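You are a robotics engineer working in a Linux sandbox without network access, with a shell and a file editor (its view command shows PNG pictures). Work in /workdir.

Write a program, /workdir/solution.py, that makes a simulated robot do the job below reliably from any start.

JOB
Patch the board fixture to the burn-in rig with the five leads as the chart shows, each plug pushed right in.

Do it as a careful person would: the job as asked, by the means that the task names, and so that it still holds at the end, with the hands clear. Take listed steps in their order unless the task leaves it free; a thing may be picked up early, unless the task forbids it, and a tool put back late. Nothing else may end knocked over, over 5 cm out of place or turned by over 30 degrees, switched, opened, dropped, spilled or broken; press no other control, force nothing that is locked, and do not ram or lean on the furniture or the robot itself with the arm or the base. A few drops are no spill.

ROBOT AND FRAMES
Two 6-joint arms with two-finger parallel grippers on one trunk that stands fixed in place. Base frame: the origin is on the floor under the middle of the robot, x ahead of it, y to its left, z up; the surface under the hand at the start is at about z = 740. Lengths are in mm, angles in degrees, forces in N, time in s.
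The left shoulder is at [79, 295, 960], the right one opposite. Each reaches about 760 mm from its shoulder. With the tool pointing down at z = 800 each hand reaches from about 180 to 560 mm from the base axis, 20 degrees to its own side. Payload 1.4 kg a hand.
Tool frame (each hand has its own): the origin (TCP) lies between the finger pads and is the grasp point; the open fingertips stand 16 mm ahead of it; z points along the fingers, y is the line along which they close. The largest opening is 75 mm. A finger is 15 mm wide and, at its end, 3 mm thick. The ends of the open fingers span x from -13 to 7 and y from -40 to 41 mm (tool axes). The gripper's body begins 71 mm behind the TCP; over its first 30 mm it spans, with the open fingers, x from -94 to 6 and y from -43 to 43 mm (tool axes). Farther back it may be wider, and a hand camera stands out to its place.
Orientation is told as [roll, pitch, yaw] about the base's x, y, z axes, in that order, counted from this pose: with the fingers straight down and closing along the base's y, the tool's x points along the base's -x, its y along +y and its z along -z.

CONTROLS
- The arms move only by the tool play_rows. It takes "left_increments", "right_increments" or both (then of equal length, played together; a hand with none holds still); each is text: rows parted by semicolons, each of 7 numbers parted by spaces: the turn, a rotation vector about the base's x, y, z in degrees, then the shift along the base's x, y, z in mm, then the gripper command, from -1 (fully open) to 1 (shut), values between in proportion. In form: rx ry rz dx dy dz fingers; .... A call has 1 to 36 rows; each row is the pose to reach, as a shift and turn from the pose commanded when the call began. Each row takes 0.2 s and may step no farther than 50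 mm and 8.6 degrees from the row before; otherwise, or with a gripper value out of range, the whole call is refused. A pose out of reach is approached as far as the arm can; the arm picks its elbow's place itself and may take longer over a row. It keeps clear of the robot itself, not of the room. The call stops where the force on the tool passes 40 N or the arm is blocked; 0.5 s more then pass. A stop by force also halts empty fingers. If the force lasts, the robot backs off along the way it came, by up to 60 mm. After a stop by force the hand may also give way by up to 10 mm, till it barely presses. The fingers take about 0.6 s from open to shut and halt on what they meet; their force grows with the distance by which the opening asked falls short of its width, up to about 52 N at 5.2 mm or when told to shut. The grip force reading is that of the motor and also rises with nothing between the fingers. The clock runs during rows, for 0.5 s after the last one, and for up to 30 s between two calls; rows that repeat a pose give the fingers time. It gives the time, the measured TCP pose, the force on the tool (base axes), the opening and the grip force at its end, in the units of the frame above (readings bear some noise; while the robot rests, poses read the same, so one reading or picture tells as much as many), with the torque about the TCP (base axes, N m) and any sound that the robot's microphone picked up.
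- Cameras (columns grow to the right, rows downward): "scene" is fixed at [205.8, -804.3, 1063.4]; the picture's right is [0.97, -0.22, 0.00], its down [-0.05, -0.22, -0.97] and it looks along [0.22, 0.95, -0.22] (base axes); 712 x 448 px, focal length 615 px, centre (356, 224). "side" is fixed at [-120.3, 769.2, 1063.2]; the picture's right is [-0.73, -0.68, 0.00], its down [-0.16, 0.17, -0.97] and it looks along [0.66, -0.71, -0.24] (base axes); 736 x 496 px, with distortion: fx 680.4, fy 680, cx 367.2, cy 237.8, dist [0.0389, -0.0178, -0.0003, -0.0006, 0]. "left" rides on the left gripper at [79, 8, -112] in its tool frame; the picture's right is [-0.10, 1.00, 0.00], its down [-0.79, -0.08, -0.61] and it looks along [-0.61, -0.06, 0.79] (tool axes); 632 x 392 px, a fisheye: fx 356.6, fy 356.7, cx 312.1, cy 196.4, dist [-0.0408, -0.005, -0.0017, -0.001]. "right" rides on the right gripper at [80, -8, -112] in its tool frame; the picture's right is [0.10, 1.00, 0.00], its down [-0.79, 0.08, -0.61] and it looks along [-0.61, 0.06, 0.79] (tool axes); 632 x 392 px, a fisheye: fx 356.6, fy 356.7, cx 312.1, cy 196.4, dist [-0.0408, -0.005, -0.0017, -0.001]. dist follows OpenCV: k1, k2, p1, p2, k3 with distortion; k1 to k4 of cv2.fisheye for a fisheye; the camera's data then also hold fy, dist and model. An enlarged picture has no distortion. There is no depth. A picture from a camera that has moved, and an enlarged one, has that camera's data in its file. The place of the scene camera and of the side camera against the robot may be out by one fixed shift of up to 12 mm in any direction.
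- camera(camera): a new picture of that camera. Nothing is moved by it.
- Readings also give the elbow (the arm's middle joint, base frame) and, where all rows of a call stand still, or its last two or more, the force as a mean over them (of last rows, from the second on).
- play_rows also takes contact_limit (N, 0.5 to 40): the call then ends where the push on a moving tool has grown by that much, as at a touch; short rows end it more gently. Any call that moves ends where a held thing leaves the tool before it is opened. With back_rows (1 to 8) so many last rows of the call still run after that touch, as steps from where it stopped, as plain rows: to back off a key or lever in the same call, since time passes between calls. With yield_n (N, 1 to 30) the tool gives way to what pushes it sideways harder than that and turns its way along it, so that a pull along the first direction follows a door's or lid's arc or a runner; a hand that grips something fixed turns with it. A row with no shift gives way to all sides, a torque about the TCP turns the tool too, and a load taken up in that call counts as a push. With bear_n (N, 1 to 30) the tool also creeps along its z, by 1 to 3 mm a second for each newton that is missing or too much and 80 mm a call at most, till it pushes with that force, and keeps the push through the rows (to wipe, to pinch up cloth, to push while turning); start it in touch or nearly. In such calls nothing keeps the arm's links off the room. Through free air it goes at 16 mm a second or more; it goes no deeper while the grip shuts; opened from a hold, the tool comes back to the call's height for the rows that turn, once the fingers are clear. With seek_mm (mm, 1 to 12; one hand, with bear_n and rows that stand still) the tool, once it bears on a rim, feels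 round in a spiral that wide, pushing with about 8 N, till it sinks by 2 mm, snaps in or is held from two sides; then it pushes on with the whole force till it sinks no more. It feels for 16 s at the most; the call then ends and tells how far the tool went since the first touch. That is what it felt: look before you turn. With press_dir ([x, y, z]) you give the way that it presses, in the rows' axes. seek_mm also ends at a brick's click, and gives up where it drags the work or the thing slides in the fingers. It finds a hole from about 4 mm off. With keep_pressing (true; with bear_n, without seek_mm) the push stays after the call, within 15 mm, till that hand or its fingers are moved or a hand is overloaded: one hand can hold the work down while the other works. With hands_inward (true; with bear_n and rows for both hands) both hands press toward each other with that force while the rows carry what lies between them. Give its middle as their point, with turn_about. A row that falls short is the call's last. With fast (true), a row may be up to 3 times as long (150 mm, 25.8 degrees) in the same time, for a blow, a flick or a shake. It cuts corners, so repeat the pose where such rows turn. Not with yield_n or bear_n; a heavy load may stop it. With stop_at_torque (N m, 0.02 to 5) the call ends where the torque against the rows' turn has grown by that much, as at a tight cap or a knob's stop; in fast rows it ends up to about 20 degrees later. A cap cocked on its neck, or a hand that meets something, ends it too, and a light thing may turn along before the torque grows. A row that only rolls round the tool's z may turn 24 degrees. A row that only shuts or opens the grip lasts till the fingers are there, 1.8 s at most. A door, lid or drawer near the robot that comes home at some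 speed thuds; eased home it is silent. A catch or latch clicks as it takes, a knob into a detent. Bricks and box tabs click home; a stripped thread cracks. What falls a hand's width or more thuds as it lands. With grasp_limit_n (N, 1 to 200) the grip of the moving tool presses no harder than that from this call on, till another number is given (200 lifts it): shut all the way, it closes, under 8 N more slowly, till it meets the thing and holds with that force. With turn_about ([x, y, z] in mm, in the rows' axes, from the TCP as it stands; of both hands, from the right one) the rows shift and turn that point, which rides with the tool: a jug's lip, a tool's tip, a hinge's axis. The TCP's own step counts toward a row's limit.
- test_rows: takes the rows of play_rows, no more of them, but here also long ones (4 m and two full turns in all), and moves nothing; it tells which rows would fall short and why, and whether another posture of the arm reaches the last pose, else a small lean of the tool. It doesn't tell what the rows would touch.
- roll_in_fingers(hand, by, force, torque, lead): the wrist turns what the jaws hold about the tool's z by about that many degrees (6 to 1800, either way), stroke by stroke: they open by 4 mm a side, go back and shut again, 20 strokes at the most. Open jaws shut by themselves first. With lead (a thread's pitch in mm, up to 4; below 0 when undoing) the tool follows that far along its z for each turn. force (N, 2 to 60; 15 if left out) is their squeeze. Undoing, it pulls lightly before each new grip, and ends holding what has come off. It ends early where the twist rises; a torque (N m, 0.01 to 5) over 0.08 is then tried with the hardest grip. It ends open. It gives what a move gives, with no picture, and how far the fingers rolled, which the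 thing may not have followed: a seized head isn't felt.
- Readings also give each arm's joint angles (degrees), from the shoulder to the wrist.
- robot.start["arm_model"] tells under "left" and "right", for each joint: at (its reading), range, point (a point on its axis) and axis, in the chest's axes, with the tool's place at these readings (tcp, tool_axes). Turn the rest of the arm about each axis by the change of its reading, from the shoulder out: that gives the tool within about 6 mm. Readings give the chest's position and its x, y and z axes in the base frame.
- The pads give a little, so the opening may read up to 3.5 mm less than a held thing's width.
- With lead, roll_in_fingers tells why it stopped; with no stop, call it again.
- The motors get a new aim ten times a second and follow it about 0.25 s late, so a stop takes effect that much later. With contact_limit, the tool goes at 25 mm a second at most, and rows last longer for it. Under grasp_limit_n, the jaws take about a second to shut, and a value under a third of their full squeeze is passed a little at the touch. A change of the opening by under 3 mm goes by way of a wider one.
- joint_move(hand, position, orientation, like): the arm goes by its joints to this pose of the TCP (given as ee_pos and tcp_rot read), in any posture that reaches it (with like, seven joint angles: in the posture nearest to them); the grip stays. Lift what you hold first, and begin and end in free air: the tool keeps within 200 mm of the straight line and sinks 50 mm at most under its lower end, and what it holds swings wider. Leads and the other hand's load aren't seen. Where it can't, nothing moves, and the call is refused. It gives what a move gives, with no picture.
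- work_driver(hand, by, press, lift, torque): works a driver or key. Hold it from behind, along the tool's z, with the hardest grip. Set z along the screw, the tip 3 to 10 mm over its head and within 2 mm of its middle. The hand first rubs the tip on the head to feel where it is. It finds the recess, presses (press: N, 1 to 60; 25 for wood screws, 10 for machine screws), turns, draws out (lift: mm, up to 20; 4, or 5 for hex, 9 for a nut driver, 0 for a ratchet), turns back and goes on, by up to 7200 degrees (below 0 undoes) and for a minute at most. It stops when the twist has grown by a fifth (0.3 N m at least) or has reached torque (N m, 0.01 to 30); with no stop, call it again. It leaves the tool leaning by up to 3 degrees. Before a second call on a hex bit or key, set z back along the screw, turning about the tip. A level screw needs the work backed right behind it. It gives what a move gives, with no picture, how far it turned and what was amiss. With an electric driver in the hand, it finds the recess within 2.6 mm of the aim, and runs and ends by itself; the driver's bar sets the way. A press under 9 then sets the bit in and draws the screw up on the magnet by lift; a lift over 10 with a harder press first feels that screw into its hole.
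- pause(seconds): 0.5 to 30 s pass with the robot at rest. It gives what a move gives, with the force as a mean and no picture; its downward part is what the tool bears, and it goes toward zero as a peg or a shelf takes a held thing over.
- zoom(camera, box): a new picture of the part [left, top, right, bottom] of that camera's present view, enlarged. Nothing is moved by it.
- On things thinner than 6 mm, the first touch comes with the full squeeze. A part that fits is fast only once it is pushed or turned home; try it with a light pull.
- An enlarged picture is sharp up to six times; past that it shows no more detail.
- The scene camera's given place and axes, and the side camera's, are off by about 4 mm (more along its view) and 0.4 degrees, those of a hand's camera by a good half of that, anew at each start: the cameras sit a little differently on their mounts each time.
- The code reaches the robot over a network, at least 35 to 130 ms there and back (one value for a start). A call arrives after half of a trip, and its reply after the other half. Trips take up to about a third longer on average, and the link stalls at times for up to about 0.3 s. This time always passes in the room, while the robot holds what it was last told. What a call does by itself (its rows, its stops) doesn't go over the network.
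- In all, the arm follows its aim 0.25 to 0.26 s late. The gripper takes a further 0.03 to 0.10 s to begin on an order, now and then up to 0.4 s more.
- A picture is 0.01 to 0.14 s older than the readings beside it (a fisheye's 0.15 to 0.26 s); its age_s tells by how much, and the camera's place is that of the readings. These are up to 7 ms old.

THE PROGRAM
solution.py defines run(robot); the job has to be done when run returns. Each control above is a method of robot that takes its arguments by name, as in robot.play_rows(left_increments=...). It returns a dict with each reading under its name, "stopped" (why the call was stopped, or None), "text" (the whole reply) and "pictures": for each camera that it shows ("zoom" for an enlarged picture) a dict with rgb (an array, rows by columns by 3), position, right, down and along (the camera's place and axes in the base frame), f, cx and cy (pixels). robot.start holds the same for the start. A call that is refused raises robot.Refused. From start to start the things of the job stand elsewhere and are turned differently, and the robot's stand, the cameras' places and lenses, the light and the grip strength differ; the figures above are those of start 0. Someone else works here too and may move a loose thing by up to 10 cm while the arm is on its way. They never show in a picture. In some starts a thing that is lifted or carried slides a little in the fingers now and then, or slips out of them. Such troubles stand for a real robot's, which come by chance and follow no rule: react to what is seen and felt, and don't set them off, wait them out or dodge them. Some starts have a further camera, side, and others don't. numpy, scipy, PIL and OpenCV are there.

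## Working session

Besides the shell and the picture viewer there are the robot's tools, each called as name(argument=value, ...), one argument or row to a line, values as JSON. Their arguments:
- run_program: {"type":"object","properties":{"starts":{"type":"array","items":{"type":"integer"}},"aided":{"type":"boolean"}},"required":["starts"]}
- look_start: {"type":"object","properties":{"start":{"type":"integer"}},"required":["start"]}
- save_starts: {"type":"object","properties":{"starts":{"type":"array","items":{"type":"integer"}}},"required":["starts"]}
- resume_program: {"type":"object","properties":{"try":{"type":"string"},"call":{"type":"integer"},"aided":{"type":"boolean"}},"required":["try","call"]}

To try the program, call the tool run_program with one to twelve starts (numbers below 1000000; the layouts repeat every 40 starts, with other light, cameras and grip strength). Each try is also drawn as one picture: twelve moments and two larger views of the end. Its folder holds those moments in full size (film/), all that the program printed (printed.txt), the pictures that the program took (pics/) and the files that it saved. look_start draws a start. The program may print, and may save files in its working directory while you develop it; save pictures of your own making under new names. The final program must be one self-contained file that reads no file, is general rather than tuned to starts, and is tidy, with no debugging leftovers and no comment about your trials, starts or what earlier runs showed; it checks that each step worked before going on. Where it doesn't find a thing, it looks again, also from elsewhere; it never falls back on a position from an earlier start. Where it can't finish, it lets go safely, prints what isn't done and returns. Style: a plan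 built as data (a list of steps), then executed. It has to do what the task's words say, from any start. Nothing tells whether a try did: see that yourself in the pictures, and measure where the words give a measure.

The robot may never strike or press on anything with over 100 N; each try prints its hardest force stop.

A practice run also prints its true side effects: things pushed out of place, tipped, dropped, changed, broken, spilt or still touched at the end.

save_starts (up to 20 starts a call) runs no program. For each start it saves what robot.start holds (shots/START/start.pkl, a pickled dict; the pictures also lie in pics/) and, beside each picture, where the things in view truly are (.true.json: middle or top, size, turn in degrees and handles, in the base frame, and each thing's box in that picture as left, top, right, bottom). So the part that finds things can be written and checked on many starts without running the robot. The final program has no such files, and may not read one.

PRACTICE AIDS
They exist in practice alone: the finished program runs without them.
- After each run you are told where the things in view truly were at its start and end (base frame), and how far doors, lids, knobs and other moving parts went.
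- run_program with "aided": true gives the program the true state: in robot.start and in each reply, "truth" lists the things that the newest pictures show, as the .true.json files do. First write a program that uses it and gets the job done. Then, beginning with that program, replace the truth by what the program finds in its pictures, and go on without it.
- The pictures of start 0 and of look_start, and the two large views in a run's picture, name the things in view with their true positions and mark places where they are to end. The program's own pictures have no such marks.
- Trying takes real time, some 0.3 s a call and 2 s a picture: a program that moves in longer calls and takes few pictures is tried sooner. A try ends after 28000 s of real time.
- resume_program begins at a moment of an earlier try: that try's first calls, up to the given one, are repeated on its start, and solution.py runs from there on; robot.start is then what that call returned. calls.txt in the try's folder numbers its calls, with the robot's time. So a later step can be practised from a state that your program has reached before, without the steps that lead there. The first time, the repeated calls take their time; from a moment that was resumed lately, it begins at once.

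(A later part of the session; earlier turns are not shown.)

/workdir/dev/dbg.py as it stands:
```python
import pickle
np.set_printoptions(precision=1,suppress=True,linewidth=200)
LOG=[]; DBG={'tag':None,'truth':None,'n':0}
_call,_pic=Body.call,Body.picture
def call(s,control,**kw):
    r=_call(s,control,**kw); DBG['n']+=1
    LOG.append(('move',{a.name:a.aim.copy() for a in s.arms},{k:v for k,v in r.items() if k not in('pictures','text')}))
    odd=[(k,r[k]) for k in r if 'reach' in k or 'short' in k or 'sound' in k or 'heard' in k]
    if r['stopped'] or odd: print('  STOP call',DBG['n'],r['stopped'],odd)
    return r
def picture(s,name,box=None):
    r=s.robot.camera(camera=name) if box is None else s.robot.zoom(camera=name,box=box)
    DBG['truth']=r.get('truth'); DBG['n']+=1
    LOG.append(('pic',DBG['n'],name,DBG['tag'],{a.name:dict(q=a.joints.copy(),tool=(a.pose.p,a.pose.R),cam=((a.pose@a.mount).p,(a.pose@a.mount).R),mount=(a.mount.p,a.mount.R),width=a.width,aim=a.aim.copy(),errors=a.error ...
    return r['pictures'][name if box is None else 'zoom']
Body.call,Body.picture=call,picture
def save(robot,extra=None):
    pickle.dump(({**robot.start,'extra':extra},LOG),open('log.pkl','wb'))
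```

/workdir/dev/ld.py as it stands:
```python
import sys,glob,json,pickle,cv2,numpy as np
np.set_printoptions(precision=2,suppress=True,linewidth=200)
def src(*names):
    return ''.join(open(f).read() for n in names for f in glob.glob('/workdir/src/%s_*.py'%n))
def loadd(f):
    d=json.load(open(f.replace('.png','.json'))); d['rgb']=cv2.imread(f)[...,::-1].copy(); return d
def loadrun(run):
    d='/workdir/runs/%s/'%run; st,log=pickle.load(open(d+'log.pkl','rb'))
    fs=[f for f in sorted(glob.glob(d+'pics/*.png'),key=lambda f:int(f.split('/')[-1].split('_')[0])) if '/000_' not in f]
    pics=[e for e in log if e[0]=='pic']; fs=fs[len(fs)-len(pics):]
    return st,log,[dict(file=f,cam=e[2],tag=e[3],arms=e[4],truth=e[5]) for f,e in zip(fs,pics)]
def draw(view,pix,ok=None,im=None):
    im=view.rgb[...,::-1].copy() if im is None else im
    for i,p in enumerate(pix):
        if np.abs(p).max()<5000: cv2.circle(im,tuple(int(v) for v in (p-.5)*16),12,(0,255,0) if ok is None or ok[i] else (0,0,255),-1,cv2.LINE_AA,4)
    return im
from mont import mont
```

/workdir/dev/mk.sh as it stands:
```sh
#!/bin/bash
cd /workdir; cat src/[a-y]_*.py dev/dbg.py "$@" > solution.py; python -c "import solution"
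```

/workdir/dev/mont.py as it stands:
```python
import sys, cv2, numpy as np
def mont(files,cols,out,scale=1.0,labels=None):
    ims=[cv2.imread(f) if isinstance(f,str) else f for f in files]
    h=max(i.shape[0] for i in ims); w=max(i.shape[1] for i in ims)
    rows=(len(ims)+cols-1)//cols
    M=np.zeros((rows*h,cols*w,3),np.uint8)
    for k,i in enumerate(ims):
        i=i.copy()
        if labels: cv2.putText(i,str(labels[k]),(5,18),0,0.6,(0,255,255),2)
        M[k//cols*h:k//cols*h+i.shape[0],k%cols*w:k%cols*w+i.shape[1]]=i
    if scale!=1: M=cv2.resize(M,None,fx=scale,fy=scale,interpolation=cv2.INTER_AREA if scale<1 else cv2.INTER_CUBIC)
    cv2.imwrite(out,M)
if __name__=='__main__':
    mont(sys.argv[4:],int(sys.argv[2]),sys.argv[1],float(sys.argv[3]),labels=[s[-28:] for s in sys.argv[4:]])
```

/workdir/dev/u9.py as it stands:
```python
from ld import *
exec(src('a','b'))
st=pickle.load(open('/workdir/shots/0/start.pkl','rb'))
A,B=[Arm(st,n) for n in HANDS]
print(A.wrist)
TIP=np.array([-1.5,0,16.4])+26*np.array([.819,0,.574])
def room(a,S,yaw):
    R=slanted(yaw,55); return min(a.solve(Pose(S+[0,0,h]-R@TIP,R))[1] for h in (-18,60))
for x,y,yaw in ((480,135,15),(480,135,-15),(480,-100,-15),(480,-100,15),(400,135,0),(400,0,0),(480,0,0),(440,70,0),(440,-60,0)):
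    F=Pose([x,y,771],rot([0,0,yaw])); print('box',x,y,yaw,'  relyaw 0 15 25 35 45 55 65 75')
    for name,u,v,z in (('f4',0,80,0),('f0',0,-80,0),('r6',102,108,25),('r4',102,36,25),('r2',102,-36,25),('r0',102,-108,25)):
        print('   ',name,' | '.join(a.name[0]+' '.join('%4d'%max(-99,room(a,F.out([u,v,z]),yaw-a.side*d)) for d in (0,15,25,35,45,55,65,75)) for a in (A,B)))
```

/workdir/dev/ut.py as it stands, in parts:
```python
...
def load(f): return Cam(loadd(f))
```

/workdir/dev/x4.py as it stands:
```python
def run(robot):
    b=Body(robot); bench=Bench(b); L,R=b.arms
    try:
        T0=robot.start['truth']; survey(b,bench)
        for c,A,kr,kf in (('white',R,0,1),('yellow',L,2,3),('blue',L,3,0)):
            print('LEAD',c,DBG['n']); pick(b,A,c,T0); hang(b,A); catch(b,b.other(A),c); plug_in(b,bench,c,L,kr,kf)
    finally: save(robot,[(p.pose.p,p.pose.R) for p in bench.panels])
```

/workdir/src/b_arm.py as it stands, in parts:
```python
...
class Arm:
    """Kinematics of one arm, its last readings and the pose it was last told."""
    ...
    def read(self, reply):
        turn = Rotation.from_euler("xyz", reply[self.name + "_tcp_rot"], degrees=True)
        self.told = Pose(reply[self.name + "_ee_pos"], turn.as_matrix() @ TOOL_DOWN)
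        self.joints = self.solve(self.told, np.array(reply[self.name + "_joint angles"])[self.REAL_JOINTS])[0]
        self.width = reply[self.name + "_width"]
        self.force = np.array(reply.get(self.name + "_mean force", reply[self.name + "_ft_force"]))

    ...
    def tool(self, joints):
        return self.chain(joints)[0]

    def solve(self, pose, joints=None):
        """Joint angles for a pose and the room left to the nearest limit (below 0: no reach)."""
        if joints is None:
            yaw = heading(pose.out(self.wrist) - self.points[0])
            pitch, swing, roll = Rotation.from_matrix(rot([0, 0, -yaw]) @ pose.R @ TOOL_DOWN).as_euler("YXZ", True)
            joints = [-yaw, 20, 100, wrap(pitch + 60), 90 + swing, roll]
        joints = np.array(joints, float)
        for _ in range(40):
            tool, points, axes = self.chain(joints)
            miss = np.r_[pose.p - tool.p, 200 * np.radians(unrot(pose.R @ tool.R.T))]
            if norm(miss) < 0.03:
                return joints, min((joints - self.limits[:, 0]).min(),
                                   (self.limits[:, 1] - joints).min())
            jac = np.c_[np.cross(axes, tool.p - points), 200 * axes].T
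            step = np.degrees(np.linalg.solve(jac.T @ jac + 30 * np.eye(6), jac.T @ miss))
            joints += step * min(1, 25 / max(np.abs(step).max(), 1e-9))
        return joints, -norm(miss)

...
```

```bash
cd /workdir; sed -i 's/joints = \[-yaw, 20, 100, wrap(pitch + 60), 90 + swing, roll\]/joints = [-self.side * yaw, 20, 100, wrap(pitch + 60), 90 + self.side * swing, self.side * roll]/' src/b_arm.py; cd dev; python u1.py | tail -36 | cut -c1-64,123-; python u9.py | head -30
```

```text
0  red(288,-132,  62) -19 -11 | whi(491,-132,  64)  -9  -6 | yel(497, 317,-115) -18 -47 |
1  red(396,-278,  78)  38  37 | whi(497,-325,  78)  36  27 | yel(568, 132, -96)  14 -37 |
2  red(279,-204,  84)  26  34 | whi(443,-287, 107)  19  11 | yel(482, 170, -82)  19  20 |
3  red(382,-168,  71)   6   8 | whi(517,-176, 118) -13 -50 | yel(673, 282, -71) -39 -79 |
4  red(351, -63, 110)  31  31 | whi(433,-134, 101)  37  36 | yel(509, 364, -93)   3 -30 |
5  red(311,-212, 120)  37  34 | whi(485,-178,  93)  35  31 | yel(501, 275,-111)  -2 -33 |
6  red(375,-275,  90)  45  41 | whi(490,-229,  87)  36  32 | yel(553, 121, -55) -20 -16 |
7  red(378,-259, 107)  33  28 | whi(509,-187,  74)  12  14 | yel(516, 226, -67)  10  11 |
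8  red(429,-236,  93)  41  35 | whi(540,-213,  80)  24  25 | yel(606, 278,-123) -99 -99 |
9  red(400,-363,  84)  34  28 | whi(375,-254, 112)  29  25 | yel(493, 158, -97)  35  25 |
10  red(389,-148,  58) -16 -11 | whi(484,-230, 101)  24  13 | yea(517, 258,-101)  11 -22 |
11  red(264,-119,  95)  21  22 | whi(489,-155,  74)   7   9 | yea(489, 314,-103)   8 -14 |
12  red(261,-165, 101)  31  40 | whi(383,-170,  78)  15  16 | yea(512, 217, -82)  27  27 |
13  red(433,-172, 118)  22  14 | whi(555,-201,  87)  30   0 | yea(534, 238, -76)  23  24 |
14  red(417,-236,  87)  39  38 | whi(630,-207,  57)  -7  -4 | yea(544, 269,-107) -27 -60 |
15  red(393,-303,  67)  31  30 | whi(501,-339, 111) -20 -49 | yea(545, 125,-105)   0 -43 |
16  red(379,-227, 113)  32  27 | whi(504,-207,  87)  32  31 | yea(534, 229, -69)  13  14 |
17  red(427,-219,  76)  23  23 | whi(539,-217,  75)  18  19 | yea(545, 255,-111) -35 -68 |
18  red(360,-211, 111)  38  33 | whi(472,-172,  91)  31  31 | yea(545, 265,-107) -27 -60 |
19  red(285,-190, 105)  42  49 | whi(423,-226,  92)  43  39 | yea(511, 255, -84)  36  27 |
20  red(380,-231,  93)  47  43 | whi(515,-224, 101)  16 -14 | yea(517, 282,-103)   4 -31 |
21  red(422,-274,  91)  39  33 | whi(537,-291, 117) -49 -79 | yea(558, 173, -76)  13  14 |
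22  red(301,-200, 120)  40  37 | whi(481,-252, 118)   0 -25 | yea(537, 266, -93)  16 -22 |
23  red(384,-322, 107)  23  19 | whi(486,-311, 105)   5 -18 | yea(561, 165, -72)   7   8 |
24  red(363,-227,  71)  21  22 | whi(528,-243, 107)   0 -41 | yea(544, 229, -76)  22  22 |
25  red(378,-140, 125)  29  23 | whi(526,-187,  80)  20  21 | yea(578, 286, -67)  17  18 |
26  red(303, -36,  71) -29 -22 | whi(415, -59,  68) -19 -14 | yea(572, 318, -79)  19 -27 |
27  red(344,-181,  67)   4   7 | whi(446,-117,  83)  11  13 | yea(556, 282, -69)  20  21 |
28  red(366,-203,  82)  28  28 | whi(588,-168, 103) -38 -76 | yea(510, 247, -91)  29  18 |
29  red(419,-188,  74)  13  15 | whi(555,-178,  72)   9  10 | yea(565, 272, -88)  13 -33 |
red 0.8666666666666667 0.9
white 0.7 0.7
yellow 0.8666666666666667 0.9333333333333333
blue 1.0 1.0
black 0.6333333333333333 0.6333333333333333
[ -44.04    0.06 -166.31]
box 480 135 15   relyaw 0 15 25 35 45 55 65 75
    f4 l  33   28   27   27   30   33   39   40 | r  30   45   50   52   51   47   40   28
    f0 l  45   58   54   52   51   52   55   55 | r  63   63   62   64   66   57   48   41
    r6 l  51   48   49   50   54   51   43   37 | r -66  -46  -39  -37  -40  -48  -61  -79
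    r4 l  60   57   56   57   59   58   49   42 | r -24   -5    0    0   -8  -19  -35  -56
    r2 l  54   69   65   64   66   65   56   47 | r  21   32   34   31   25    8  -17  -41
    r0 l  50   63   68   69   69   67   61   52 | r  43   48   47   44   37   24   -6  -35
box 480 135 -15   relyaw 0 15 25 35 45 55 65 75
    f4 l  37   40   44   48   41   35   33   19 | r -73  -29   -4   21   32   37   38   36
    f0 l  44   42   42   44   48   48   41   36 | r  37   47   55   63   59   57   58   61
    r6 l  65   66   56   48   41   36    6  -34 | r -99  -85  -66  -51  -42  -38  -39  -45
    r4 l  64   66   63   54   46   39   35   -3 | r -61  -24   -3   16   24   26   24   16
    r2 l  66   65   68   61   52   44   38   24 | r   1   38   48   54   56   57   55   50
    r0 l  70   67   68   68   58   50   42   33 | r  44   56   65   69   68   69   69   59
box 480 -100 -15   relyaw 0 15 25 35 45 55 65 75
    f4 l  65   59   59   61   63   54   46   39 | r  43   55   60   57   55   56   59   59
    f0 l  47   58   62   63   62   58   52   42 | r  38   32   30   29   31   33   38   44
    r6 l  53   56   55   51   44   32    8  -27 | r  41   56   61   64   64   62   58   51
    r4 l  38   45   45   43   37   26    0  -29 | r  52   65   68   66   67   68   59   50
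    r2 l   6   25   28   27   21    3  -18  -40 | r  57   60   58   58   60   62   53   45
    r0 l -39  -20  -14  -13  -17  -26  -40  -60 | r  54   50   49   51   53   55   46   39
box 480 -100 15   relyaw 0 15 25 35 45 55 65 75
    f4 l  39   49   58   57   55   54   55   58 | r  50   47   47   48   52   51   44   38
    f0 l -44    1   29   41   48   51   52   49 | r  39   41   44   49   44   37   34   27
    r6 l  46   58   68   66   65   67   66   56 | r  68   70   70   69   61   52   45   28
    r4 l  31   51   58   63   65   64   62   57 | r  69   67   69   64   55   47   40   23
    r2 l -35    4   26   35   39   40   38   32 | r  66   67   67   57   49   42   36    0
    r0 l -96  -59  -41  -27  -19  -16  -18  -25 | r  65   69   60   51   43   37   17  -27
box 400 135 0   relyaw 0 15 25 35 45 55 65 75
```

```bash
cd /workdir; dev/mk.sh dev/j2.py dev/x4.py
```

```text
(no output)
```

run_program(
  starts=[19],
  aided=true,
)

```text
start 19: the program ran to its end; ended at 643 s after 271 calls; force stops 0; side effects: none; picture: runs/021_start19/film.png
truly, at the start (base frame, mm): red lead middle [334.0, -282.0, 743.0]; red plug middle [328.0, -178.0, 746.0], turned -24.0 degrees; red plug middle [285.0, -190.0, 746.0], turned -16.0 degrees; black lead middle [524.0, 358.0, 743.0]; black plug middle [555.0, 259.0, 746.0], turned -89.0 degrees; black plug middle [511.0, 255.0, 746.0], turned -79.0 degrees; yellow lead middle [256.0, 338.0, 743.0]; yellow plug middle [287.0, 239.0, 746.0], turned -60.0 degrees; yellow plug middle [243.0, 235.0, 746.0], turned -89.0 degrees; blue lead middle [410.0, 281.0, 743.0]; blue plug middle [391.0, 179.0, 746.0], turned -106.0 degrees; blue plug middle [350.0, 196.0, 746.0], turned -140.0 degrees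; white lead middle [450.0, -326.0, 743.0]; white plug middle [467.0, -224.0, 746.0], turned -56.0 degrees; white plug middle [423.0, -226.0, 746.0], turned -52.0 degrees; patch chart middle [709.0, 120.0, 873.0], turned -93.0 degrees
truly, at the end (base frame, mm): red lead middle [334.0, -282.0, 743.0]; red plug middle [328.0, -178.0, 746.0], turned -24.0 degrees; red plug middle [285.0, -190.0, 746.0], turned -16.0 degrees; black lead middle [524.0, 358.0, 743.0]; black plug middle [555.0, 259.0, 746.0], turned -89.0 degrees; black plug middle [511.0, 255.0, 746.0], turned -79.0 degrees; yellow lead middle [462.0, 77.0, 833.0]; yellow plug middle [403.0, 60.0, 785.0], turned -159.0 degrees; yellow plug middle [484.0, 14.0, 802.0], turned -111.0 degrees; blue lead middle [475.0, -106.0, 812.0]; blue plug middle [403.0, -60.0, 784.0], turned -159.0 degrees; blue plug middle [523.0, -16.0, 802.0], turned 32.0 degrees; white lead middle [431.0, -97.0, 788.0]; white plug middle [541.0, -86.0, 802.0], turned 113.0 degrees; white plug middle [403.0, -20.0, 784.0], turned 20.0 degrees
   1.7 18. ] F [-0.5 -0.1  7.4]
   high tip [3.5, 2.3, 15.7] tilt [-0.  -0.1] sh 0.76 0.66 in [-2.7  0.1 16.2] F [-0.4 -0.8  0. ]
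   hover tip [-1.2, -0.7, 6.9] tilt [0.2 0.3] sh 0.77 0.77 in [-2.3  0.  15.8] F [-0.7 -0.8  0.3]
   try0 tip [1.1, 0.1, -7.8] tilt [-0.3  0.4] sh 0.73 0.73 in [-1.9 -0.  15.2] F [1.3 1.  4.3]
  STOP call 188 None [('heard', 'snap')]
   push7 tip [0.9, -0.0, -12.8] tilt [-0.1  0.3] sh 0.61 0.48 in [-2.1 -0.  15.5] F [-0.1 -0.5  7. ]
DONE yellow False True
LEAD blue 197
hover [340.2 207.6 740.3] -112 0.44 0.52 ([351.0, 196.0, 746.0], 90)
hover [339.1 206.8 740.9] -113 0.80 0.80 ([351.0, 196.0, 746.0], 90)
held 10.8 [ 1.3  2.9 17.7] a54 s0 r-0 0.33
pred [338.9  63.3 875.5] ([355.0, 53.0, 889.0], 3)
seen [356.3  65.2 888. ] [  1.4   0.5 -57.3] 0.86 0.74 truth ([355.0, 53.0, 889.0], 3) in [-33.2 -13.9 135.9] a54 s0 r-9
seen [355.3  62.2 888.4] [  3.3   0.5 -57.2] 0.91 0.74 truth ([355.0, 53.0, 889.0], 3) in [-8.  -0.2 71.9] a53 s-0 r11
seen [352.9  62.3 888.7] [  3.1   0.4 -57.2] 0.85 0.73 truth ([355.0, 53.0, 889.0], 3) in [-4.7  2.5 39. ] a55 s-0 r10
seen [352.1  60.3 888.5] [ -3.    0.2 -57.2] 0.85 0.77 truth ([355.0, 53.0, 889.0], 3) in [-0.   0.5 13. ] a61 s-0 r9
held 11.2 [ 0.5 -0.1 12.3] a57 s-1 r2 0.89
   high tip [3.1, 0.3, 19.4] tilt [-0.2  0.4] sh 0.56 0.20 in [ 0.3  2.4 19.6] F [-0.8 -0.3 -0.2]
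   hover tip [-0.8, -1.7, 6.5] tilt [0. 0.] sh 0.50 0.24 in [ 1.4  2.7 17. ] F [-1.3 -0.1 -0.3]
   try0 tip [-2.4, -1.7, -3.6] tilt [-0.7 -0.5] sh 0.15 0.28 in [ 0.7  2.9 18.2] F [-1.8 -1.5  9.2]
   push7 tip [0.8, -2.4, -4.6] tilt [ 0.2 -0.4] sh 0.17 0.28 in [ 1.2  2.9 17.6] F [-4.7 -0.2 11.5]
   push9 tip [0.6, -1.9, -5.6] tilt [ 0.2 -0.6] sh 0.13 0.29 in [ 1.3  2.8 17.4] F [-5.9 -0.8 14. ]
   push11 tip [-0.8, -2.0, -7.0] tilt [ 0.2 -0.8] sh 0.11 0.28 in [ 1.2  2.9 17.6] F [-5.7 -1.8 16.6]
   high tip [4.4, 4.0, 16.9] tilt [-0.3  0.6] sh 0.66 0.59 in [ 1.  -0.1 11.6] F [-0.5  0.5 -0.5]
   hover tip [0.3, 0.6, 6.2] tilt [-0.1  0.2] sh 0.70 0.73 in [-0.   0.1 13. ] F [ 0.5 -0.1 -0.9]
   try0 tip [1.0, 0.5, -0.6] tilt [0.8 0.5] sh 0.63 0.72 in [ 0.4  0.  12.3] F [-4.5 -0.8 11. ]
   hover tip [-1.7, -1.6, 2.7] tilt [-0.3  0.1] sh 0.68 0.73 in [ 0.1  0.1 12.9] F [0.6 0.3 0. ]
   try1 tip [-0.3, -0.2, -7.9] tilt [-0.2 -0. ] sh 0.67 0.54 in [ 0.8 -0.  11.9] F [ 1.6 -0.4  2.7]
  STOP call 262 None [('heard', 'snap')]
   push7 tip [-0.2, 0.8, -13.9] tilt [0.1 0.1] sh 0.45 0.52 in [ 1.6 -0.2 11. ] F [-0.8 -1.5  8.3]
DONE blue False True
```

```bash
cd /workdir; head -75 runs/021_start19/printed.txt; python dev/mont.py pics/m.png 3 0.72 $(ls runs/021_start19/pics/*scene.png | sed -n 2,10p)
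```

```text
fix [405.2  31.6 770.9] 1.7869581004473827 gap [101.8   0.   25.1]
LEAD white 31
hover [ 423.7 -219.4  739.1] 95 0.82 0.68 ([423.0, -226.0, 746.0], 90)
hover [ 423.1 -218.3  738.7] 95 0.82 0.83 ([423.0, -226.0, 746.0], 90)
held 10.8 [ 0.8 -0.9 15.7] a55 s-2 r-0 0.42
pred [337.4 -60.9 871.8] ([353.0, -70.0, 884.0], 3)
seen [359.3 -63.5 881.8] [  3.3  -0.2 -57.2] 0.81 0.64 truth ([353.0, -70.0, 884.0], 3) in [-39.6  16.8 140.6] a52 s-0 r6
seen [356.  -60.2 884. ] [  4.   -1.  -57.1] 0.78 0.60 truth ([353.0, -70.0, 884.0], 3) in [-10.7  -1.3  70.7] a54 s-1 r-7
seen [355.9 -59.2 884.3] [  3.7  -0.8 -57.2] 0.80 0.59 truth ([353.0, -70.0, 884.0], 3) in [-7.   2.6 40.5] a55 s0 r-6
seen [354.9 -59.3 884.3] [  4.   -0.9 -57.1] 0.85 0.74 truth ([353.0, -70.0, 884.0], 3) in [ 2.1 -0.7 15. ] a55 s-0 r-6
held 11.2 [ 2.2  0.1 15.2] a54 s0 r-1 0.82
   high tip [-0.7, 0.3, 14.9] tilt [-0.3 -0.1] sh 0.78 0.71 in [ 2.2  0.1 15. ] F [ 0.1  1.3 -0.4]
   hover tip [1.6, 0.6, 10.5] tilt [ 0.3 -0.1] sh 0.76 0.71 in [ 2.2  0.1 15. ] F [-1.4  0.  -0.1]
   try0 tip [-1.5, 0.8, -0.8] tilt [0.2 0. ] sh 0.72 0.67 in [ 2.9  0.1 14.1] F [-1.6 -0.9  8.7]
   hover tip [-1.8, 0.6, -0.3] tilt [-0.4 -0.1] sh 0.73 0.71 in [ 2.2  0.1 15.1] F [ 0.5 -0.2 -1. ]
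   try1 tip [-1.7, 0.8, -0.8] tilt [-0.3 -0.1] sh 0.67 0.78 in [ 3.4  0.1 13.7] F [-1.4 -0.8  8.4]
   hover tip [-1.9, -0.5, -0.4] tilt [-0.7  0. ] sh 0.75 0.73 in [ 2.2  0.1 15. ] F [ 0.6 -0.2 -0.4]
   try2 tip [-2.5, -0.4, -0.7] tilt [-0.1  0.1] sh 0.72 0.61 in [ 2.6  0.1 14.5] F [-0.8  0.4  6.9]
   hover tip [-3.3, -1.0, 0.2] tilt [-0.9 -0.1] sh 0.74 0.73 in [ 2.3  0.1 14.9] F [ 0.5  0.6 -1. ]
   try3 tip [-1.4, 0.1, -0.9] tilt [-0.6  0.1] sh 0.72 0.71 in [ 3.2  0.1 13.8] F [ 0.3 -0.4  6.8]
   hover tip [-4.0, -0.2, 3.0] tilt [-0.7  0. ] sh 0.76 0.72 in [ 3.   0.1 14.2] F [ 1.4  0.4 -2.5]
   try4 tip [-5.9, -1.0, -0.6] tilt [-0.9 -0.2] sh 0.70 0.67 in [ 2.6  0.1 14.5] F [-1.4 -0.3  6.2]
   high tip [3.5, 4.7, 14.1] tilt [0.1 1. ] sh 0.74 0.67 in [ 0.8  0.  15.7] F [ 0.6 -0.4 -0.1]
   hover tip [-0.4, -0.1, 6.4] tilt [-0.1 -0. ] sh 0.76 0.68 in [ 1.  -0.  15.6] F [-0.1 -0.4 -0.7]
   try0 tip [1.0, -0.7, -8.1] tilt [-0.2  0.2] sh 0.74 0.66 in [ 0.8  0.  15.8] F [1.8 0.4 4.1]
  STOP call 105 None [('heard', 'snap')]
   push7 tip [1.0, -0.6, -14.1] tilt [0.5 0.5] sh 0.66 0.56 in [ 2.1 -0.3 14.6] F [ 1.5 -0.1  4.6]
DONE white False True
LEAD yellow 114
hover [229.7 242.3 731.3] -86 0.23 0.55 ([243.0, 235.0, 746.0], 90)
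hover [229.  241.9 741.9] -83 0.62 0.68 ([243.0, 235.0, 746.0], 90)
held 10.8 [-0.3  1.7 17.5] a54 s0 r-2 0.27
pred [339.   63.3 877.5] ([359.0, 53.0, 894.0], 3)
seen [359.1  64.1 893.4] [  1.4   0.3 -57.3] 0.80 0.68 truth ([359.0, 53.0, 894.0], 3) in [-41.3 -18.  133.6] a54 s0 r-3
seen [357.   61.1 893.9] [  6.   1. -57.] 0.80 0.69 truth ([359.0, 53.0, 894.0], 3) in [-10.1  -0.8  70.4] a50 s1 r3
seen [357.5  60.9 894.2] [  4.1   0.8 -57.1] 0.90 0.82 truth ([359.0, 53.0, 894.0], 3) in [-6.1 -1.3 42.6] a57 s-0 r3
seen [356.9  61.1 894. ] [  3.8   0.8 -57.2] 0.90 0.82 truth ([359.0, 53.0, 894.0], 3) in [-2.5  0.5 15.8] a55 s-0 r3
held 10.8 [-2.5 -0.1 15.9] a56 s-0 r0 0.93
   high tip [3.7, 0.4, 23.8] tilt [0.5 1. ] sh 0.71 0.27 in [-0.4  2.1 17.4] F [ 1.   1.1 -0.2]
   hover tip [1.3, -0.2, 12.8] tilt [0.7 0.1] sh 0.72 0.29 in [-1.6  1.6 18.3] F [ 0.1 -0.2  0.2]
   try0 tip [-3.1, -0.4, -0.9] tilt [-0.4 -0.4] sh 0.67 0.37 in [-0.2  1.7 16.9] F [-3.9 -1.2  8.8]
   hover tip [-2.0, 1.1, 0.0] tilt [-0.6 -0. ] sh 0.67 0.32 in [-0.6  1.7 17.2] F [0.4 0.5 0.3]
   try1 tip [-2.7, 0.1, -0.8] tilt [-0.6  0. ] sh 0.71 0.32 in [ 0.1  1.9 16.3] F [-2.5 -1.3  7.7]
   hover tip [-2.7, -0.4, 0.2] tilt [-1.1 -0.2] sh 0.72 0.32 in [-0.2  1.8 16.8] F [ 0.5  1.3 -0.7]
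   try2 tip [-4.0, -1.0, -0.8] tilt [-0.1 -0. ] sh 0.67 0.34 in [-0.4  1.6 17. ] F [-2.3 -0.5  6.7]
   hover tip [-2.6, -2.3, 4.3] tilt [-0.6 -0. ] sh 0.68 0.25 in [ 1.7  1.9 15.1] F [ 0.9 -0.5 -1.5]
   try3 tip [-2.7, -1.0, -0.9] tilt [-0.9 -0.4] sh 0.67 0.32 in [ 0.8  2.  15.5] F [-1.6  0.2  8.4]
   hover tip [-1.3, -0.4, 3.2] tilt [-0.2 -0.3] sh 0.68 0.27 in [ 1.   2.  14.9] F [ 1.6 -0.8 -0.5]
   try4 tip [-4.9, 0.3, -0.8] tilt [-0.3  0. ] sh 0.65 0.35 in [-1.   1.7 18. ] F [-0.5 -0.1  7.4]
   high tip [3.5, 2.3, 15.7] tilt [-0.  -0.1] sh 0.76 0.66 in [-2.7  0.1 16.2] F [-0.4 -0.8  0. ]
   hover tip [-1.2, -0.7, 6.9] tilt [0.2 0.3] sh 0.77 0.77 in [-2.3  0.  15.8] F [-0.7 -0.8  0.3]
   try0 tip [1.1, 0.1, -7.8] tilt [-0.3  0.4] sh 0.73 0.73 in [-1.9 -0.  15.2] F [1.3 1.  4.3]
  STOP call 188 None [('heard', 'snap')]
   push7 tip [0.9, -0.0, -12.8] tilt [-0.1  0.3] sh 0.61 0.48 in [-2.1 -0.  15.5] F [-0.1 -0.5  7. ]
DONE yellow False True
LEAD blue 197
hover [340.2 207.6 740.3] -112 0.44 0.52 ([351.0, 196.0, 746.0], 90)
hover [339.1 206.8 740.9] -113 0.80 0.80 ([351.0, 196.0, 746.0], 90)
held 10.8 [ 1.3  2.9 17.7] a54 s0 r-0 0.33
pred [338.9  63.3 875.5] ([355.0, 53.0, 889.0], 3)
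seen [356.3  65.2 888. ] [  1.4   0.5 -57.3] 0.86 0.74 truth ([355.0, 53.0, 889.0], 3) in [-33.2 -13.9 135.9] a54 s0 r-9
seen [355.3  62.2 888.4] [  3.3   0.5 -57.2] 0.91 0.74 truth ([355.0, 53.0, 889.0], 3) in [-8.  -0.2 71.9] a53 s-0 r11
seen [352.9  62.3 888.7] [  3.1   0.4 -57.2] 0.85 0.73 truth ([355.0, 53.0, 889.0], 3) in [-4.7  2.5 39. ] a55 s-0 r10
seen [352.1  60.3 888.5] [ -3.    0.2 -57.2] 0.85 0.77 truth ([355.0, 53.0, 889.0], 3) in [-0.   0.5 13. ] a61 s-0 r9
held 11.2 [ 0.5 -0.1 12.3] a57 s-1 r2 0.89
   high tip [3.1, 0.3, 19.4] tilt [-0.2  0.4] sh 0.56 0.20 in [ 0.3  2.4 19.6] F [-0.8 -0.3 -0.2]
   hover tip [-0.8, -1.7, 6.5] tilt [0. 0.] sh 0.50 0.24 in [ 1.4  2.7 17. ] F [-1.3 -0.1 -0.3]
   try0 tip [-2.4, -1.7, -3.6] tilt [-0.7 -0.5] sh 0.15 0.28 in [ 0.7  2.9 18.2] F [-1.8 -1.5  9.2]
   push7 tip [0.8, -2.4, -4.6] tilt [ 0.2 -0.4] sh 0.17 0.28 in [ 1.2  2.9 17.6] F [-4.7 -0.2 11.5]
   push9 tip [0.6, -1.9, -5.6] tilt [ 0.2 -0.6] sh 0.13 0.29 in [ 1.3  2.8 17.4] F [-5.9 -0.8 14. ]
   push11 tip [-0.8, -2.0, -7.0] tilt [ 0.2 -0.8] sh 0.11 0.28 in [ 1.2  2.9 17.6] F [-5.7 -1.8 16.6]
   high tip [4.4, 4.0, 16.9] tilt [-0.3  0.6] sh 0.66 0.59 in [ 1.  -0.1 11.6] F [-0.5  0.5 -0.5]
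   hover tip [0.3, 0.6, 6.2] tilt [-0.1  0.2] sh 0.70 0.73 in [-0.   0.1 13. ] F [ 0.5 -0.1 -0.9]
   try0 tip [1.0, 0.5, -0.6] tilt [0.8 0.5] sh 0.63 0.72 in [ 0.4  0.  12.3] F [-4.5 -0.8 11. ]
   hover tip [-1.7, -1.6, 2.7] tilt [-0.3  0.1] sh 0.68 0.73 in [ 0.1  0.1 12.9] F [0.6 0.3 0. ]
```

View /workdir/pics/m.png

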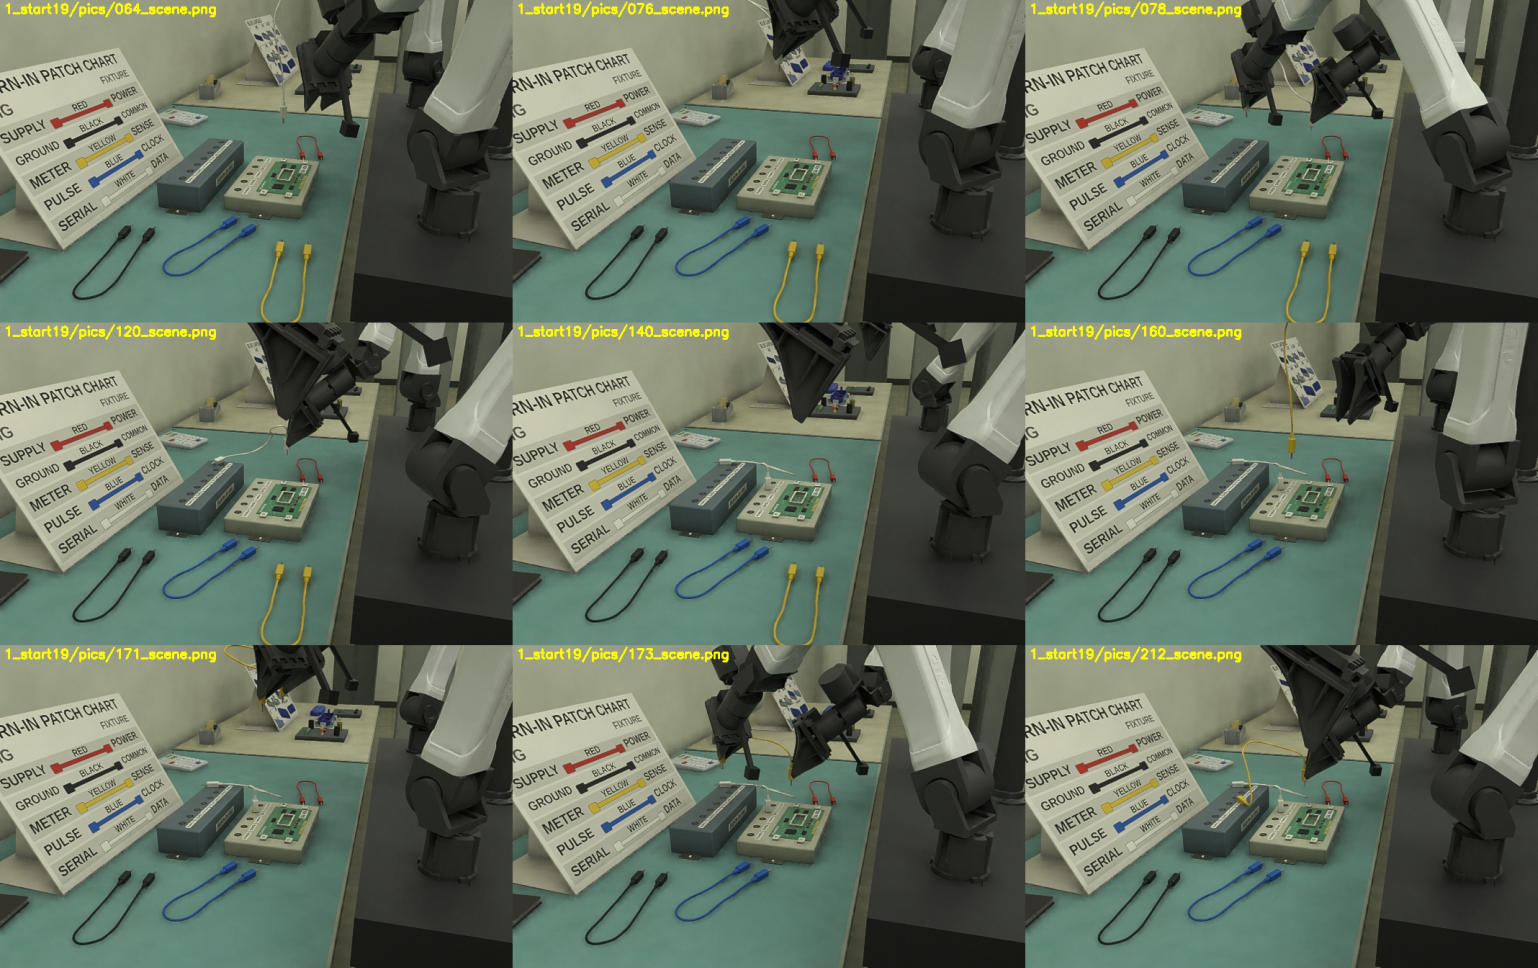

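View /workdir/runs/021_start19/film.png

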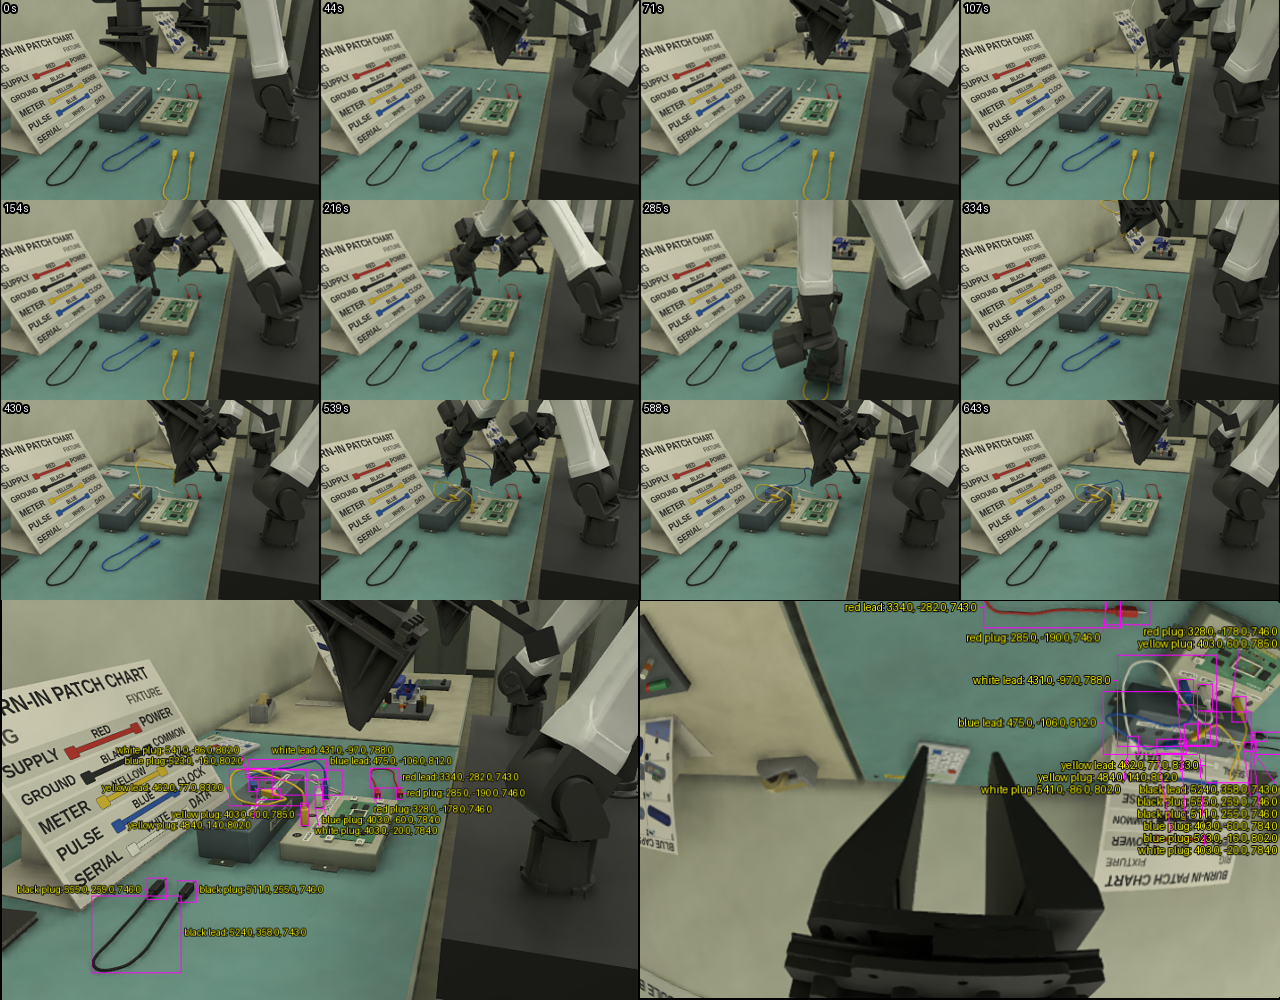

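```bash
cd /workdir/dev; cat > u10.py <<'E'
from ld import *
exec(src('a','b'))
run,arm,i0,i1=sys.argv[1],sys.argv[2],int(sys.argv[3]),int(sys.argv[4])
st,log=pickle.load(open('/workdir/runs/%s/log.pkl'%run,'rb'))
A=Arm(st,arm)
for i,e in enumerate(log):
    if e[0]=='move' and i0<=i+1<=i1:
        A.read(e[2]); aim=e[1][arm]; print(i+1,'aim',aim.round(),'err',A.joints-aim,'tcp',A.tool(A.joints).p-A.tool(aim).p,'F',A.force)
E
python u10.py 021_start19 left 56 92; echo; python u10.py 021_start19 right 33 48;  python u10.py 021_start19 right 96 106; sed -n 60,84p ../runs/021_start19/calls.txt | tr '\n' ';'
```

```text
56 aim [ 50.  14. 129. -24.  81.  -4.] err [ 0.07 -0.29 -0.05  0.27  0.01 -0.03] tcp [-0.51 -0.16  1.69] F [-0.46  0.41  0.2 ]
58 aim [ 44. -10. 114.  20.  97.   7.] err [ 0.43  0.82  1.53 -1.57 -0.75 -0.62] tcp [ -2.3   -4.32 -12.19] F [-0.2  1.  -2.9]
60 aim [40. 38. 91. -6. 83. -3.] err [ 0.49 -0.8  -0.87  1.86  0.91  0.66] tcp [-2.22 -1.93  8.2 ] F [0.5 0.  1.6]
62 aim [ 40.  41.  93. -12.  83.  -3.] err [ 0.07 -0.34  0.58  0.31  0.06  0.13] tcp [-3.02  1.64 -1.57] F [ 1.   0.9 -0.4]
64 aim [ 40.  42.  94. -13.  84.  -3.] err [-0.05 -0.39 -0.06  0.48 -0.06  0.01] tcp [-0.04  0.49  2.8 ] F [-1.   1.  -0.1]
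66 aim [39. 46. 98. -9. 85. -4.] err [ 0.28 -3.05 -2.38 -5.81 -1.17  0.7 ] tcp [ 27.03 -31.07  59.81] F [-0.7  0.7  9.9]
67 aim [40. 47. 98. -8. 84. -3.] err [-0.06 -3.74 -1.49 -6.81 -0.57  0.16] tcp [ 30.66 -27.17  63.24] F [-1.8  0.5  8.7]
69 aim [ 40.  42.  95. -14.  84.  -3.] err [-0.02  0.32  0.42 -0.16 -0.1   0.03] tcp [-1.94  1.51 -5.5 ] F [ 0.2 -0.5 -1. ]
71 aim [40. 46. 98. -9. 85. -4.] err [ 0.18 -2.83 -2.18 -5.92 -1.26  0.7 ] tcp [ 26.25 -29.53  56.85] F [ 0.5 -0.2  9.1]
72 aim [40. 46. 97. -8. 84. -3.] err [-0.06 -3.47 -1.62 -6.35 -0.55  0.13] tcp [ 29.49 -26.12  60.17] F [-1.6  0.4  8.4]
74 aim [ 40.  42.  95. -13.  84.  -3.] err [0.16 0.82 0.13 0.05 0.25 0.13] tcp [-2.54  0.81 -9.18] F [ 0.3 -0.6 -0.4]
76 aim [40. 45. 99. -9. 85. -4.] err [ 0.36 -2.27 -2.45 -6.06 -0.99  0.71] tcp [ 26.01 -30.62  53.65] F [-0.4 -1.2  7.8]
77 aim [40. 45. 98. -8. 84. -3.] err [ 0.15 -2.95 -1.76 -6.78 -0.34  0.13] tcp [ 29.01 -27.7   57.36] F [-0.3  0.9  6.9]
79 aim [ 40.  41.  95. -13.  84.  -3.] err [ 0.04  0.86  0.37  0.2  -0.04  0.07] tcp [ -3.62   2.25 -11.58] F [ 0.8  0.1 -1. ]
81 aim [40. 45. 98. -8. 85. -4.] err [ 0.36 -2.29 -2.36 -5.39 -0.94  0.77] tcp [ 23.92 -28.82  51.51] F [-0.1 -0.8  8.3]
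82 aim [40. 46. 97. -7. 84. -3.] err [ 0.11 -2.96 -1.68 -6.1  -0.31  0.17] tcp [ 27.15 -25.68  55.24] F [-0.1 -0.5  6.8]
84 aim [ 40.  41.  95. -13.  84.  -3.] err [0.01 0.71 0.52 0.42 0.16 0.11] tcp [ -3.89   3.61 -11.83] F [ 1.3 -0.7 -2.5]
86 aim [40. 44. 99. -9. 85. -4.] err [ 0.4  -2.31 -2.06 -5.5  -1.06  0.8 ] tcp [ 22.34 -28.49  50.04] F [-0.2  0.3  7.8]
87 aim [40. 45. 98. -8. 84. -3.] err [ 0.02 -2.9  -1.89 -5.37 -0.56  0.19] tcp [ 26.31 -24.63  53.86] F [-1.2  0.7  6.2]
89 aim [ 40.  41.  96. -14.  84.  -3.] err [-0.01  0.42  0.24  0.04  0.07 -0.02] tcp [-1.55  1.65 -5.89] F [-0.9   1.26  1.59]
90 aim [ 40.  41.  96. -14.  84.  -3.] err [ 0.03  0.41  0.19  0.11  0.1  -0.  ] tcp [-1.65  1.35 -5.59] F [-0.79  0.81 -0.46]
91 aim [ 40.  32. 105. -14.  83.  -3.] err [ 0.26  1.73 -0.73  0.12  0.36  0.21] tcp [ -0.33  -1.79 -11.39] F [ 1.9 -1.7 -0.6]

33 aim [-11.  41. 103.  46.  56.  76.] err [-0.04 -0.01  0.04  0.04  0.36  0.07] tcp [-0.49 -0.9  -0.8 ] F [-0.2 -0.1 -0.2]
35 aim [-10.  48. 101.  42.  56.  74.] err [ 0.02 -0.43  0.21 -0.44  0.2   0.2 ] tcp [ 1.45 -0.48  1.19] F [-1.3 -0.5  0.4]
37 aim [-10.  51. 101.  39.  56.  74.] err [-0.14 -0.34  0.1  -0.11  0.05 -0.03] tcp [ 1.   -1.15  1.52] F [-0.4 -1.3  1. ]
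39 aim [-10.  51. 101.  39.  56.  74.] err [-0.03 -0.41  0.2  -0.1   0.05  0.04] tcp [ 0.5  -0.35  1.72] F [ 0.35 -0.26  0.23]
41 aim [-10.  45. 101.  45.  56.  74.] err [-0.03  1.13  0.37 -1.09 -0.02  0.12] tcp [-2.    0.24 -8.18] F [ 1.3  0.  -1.7]
42 aim [-10.  34.  96.  61.  56.  74.] err [ 0.1   0.32  1.   -1.75  0.02  0.14] tcp [-0.09  0.58 -6.4 ] F [ 0.   0.  -1.4]
43 aim [ 43. -10.  86.  59. 132. -57.] err [-0.42 -0.65  1.08 -1.45 -1.98 -1.77] tcp [ 1.9   2.72 -2.54] F [ 0.4 -1.5 -2.4]
44 aim [ 58.   1.  75.  69. 143. -43.] err [-0.42 -0.84  1.4  -0.52 -1.54 -0.64] tcp [-0.5  -1.49 -5.08] F [ 0.  -2.6 -4.1]
45 aim [ 58.   1.  75.  69. 143. -43.] err [-0.37 -0.82  1.35 -0.35 -1.19 -0.35] tcp [-0.8  -2.19 -4.58] F [-0.3 -1.6 -2.7]
46 aim [ 58.   1.  75.  69. 143. -43.] err [-0.34 -0.78  1.26 -0.27 -1.18 -0.32] tcp [-0.9  -2.09 -4.38] F [ 0.33 -2.21 -2.23]
97 aim [ 51.  12. 138. -21. 113.  21.] err [-0.08 -0.86  0.64 -0.49 -0.99 -0.53] tcp [-1.82  0.71  2.76] F [-0.7 -2.6  0.9]
98 aim [ 45.  24. 133. -28. 108.  17.] err [ 0.22  0.22 -0.08  0.23  0.12  0.14] tcp [-1.41  0.61 -1.71] F [ 0.7 -0.1 -0.1]
100 aim [ 45.  25. 134. -30. 109.  17.] err [ 0.16  0.01 -0.08  0.37  0.23  0.09] tcp [-0.92  0.01 -0.55] F [ 0.1 -0.4 -0.7]
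102 aim [ 44.  28. 137. -27. 108.  16.] err [ 0.34 -1.41 -2.31 -5.57  0.36  0.45] tcp [27.28 29.26 34.32] F [2.  2.7 3.1]
103 aim [ 45.  29. 136. -26. 107.  17.] err [ 0.03 -1.53 -1.85 -6.32  1.01 -0.04] tcp [29.7  25.71 34.88] F [1.5 1.1 4.1]
105 aim [ 45.  31. 136. -28. 107.  16.] err [ 0.07 -2.39 -1.01 -7.31  1.08  0.09] tcp [29.76 26.24 39.2 ] F [1.4 0.5 4.6]
60 134.7 s play_rows;61 134.8 s camera;62 140.7 s play_rows;63 140.8 s zoom;64 146.1 s play_rows;65 146.2 s zoom;66 154.1 s play_rows;67 155.5 s play_rows;68 155.6 s zoom;69 161.3 s play_rows;70 161.4 s zoom;71 169.4 s play_rows;72 170.9 s play_rows;73 171.0 s zoom;74 176.8 s play_rows;75 176.9 s zoom;76 184.9 s play_rows;77 186.3 s play_rows;78 186.4 s zoom;79 192.3 s play_rows;80 192.4 s zoom;81 200.4 s play_rows;82 201.8 s play_rows;83 201.8 s zoom;84 207.7 s play_rows;
```

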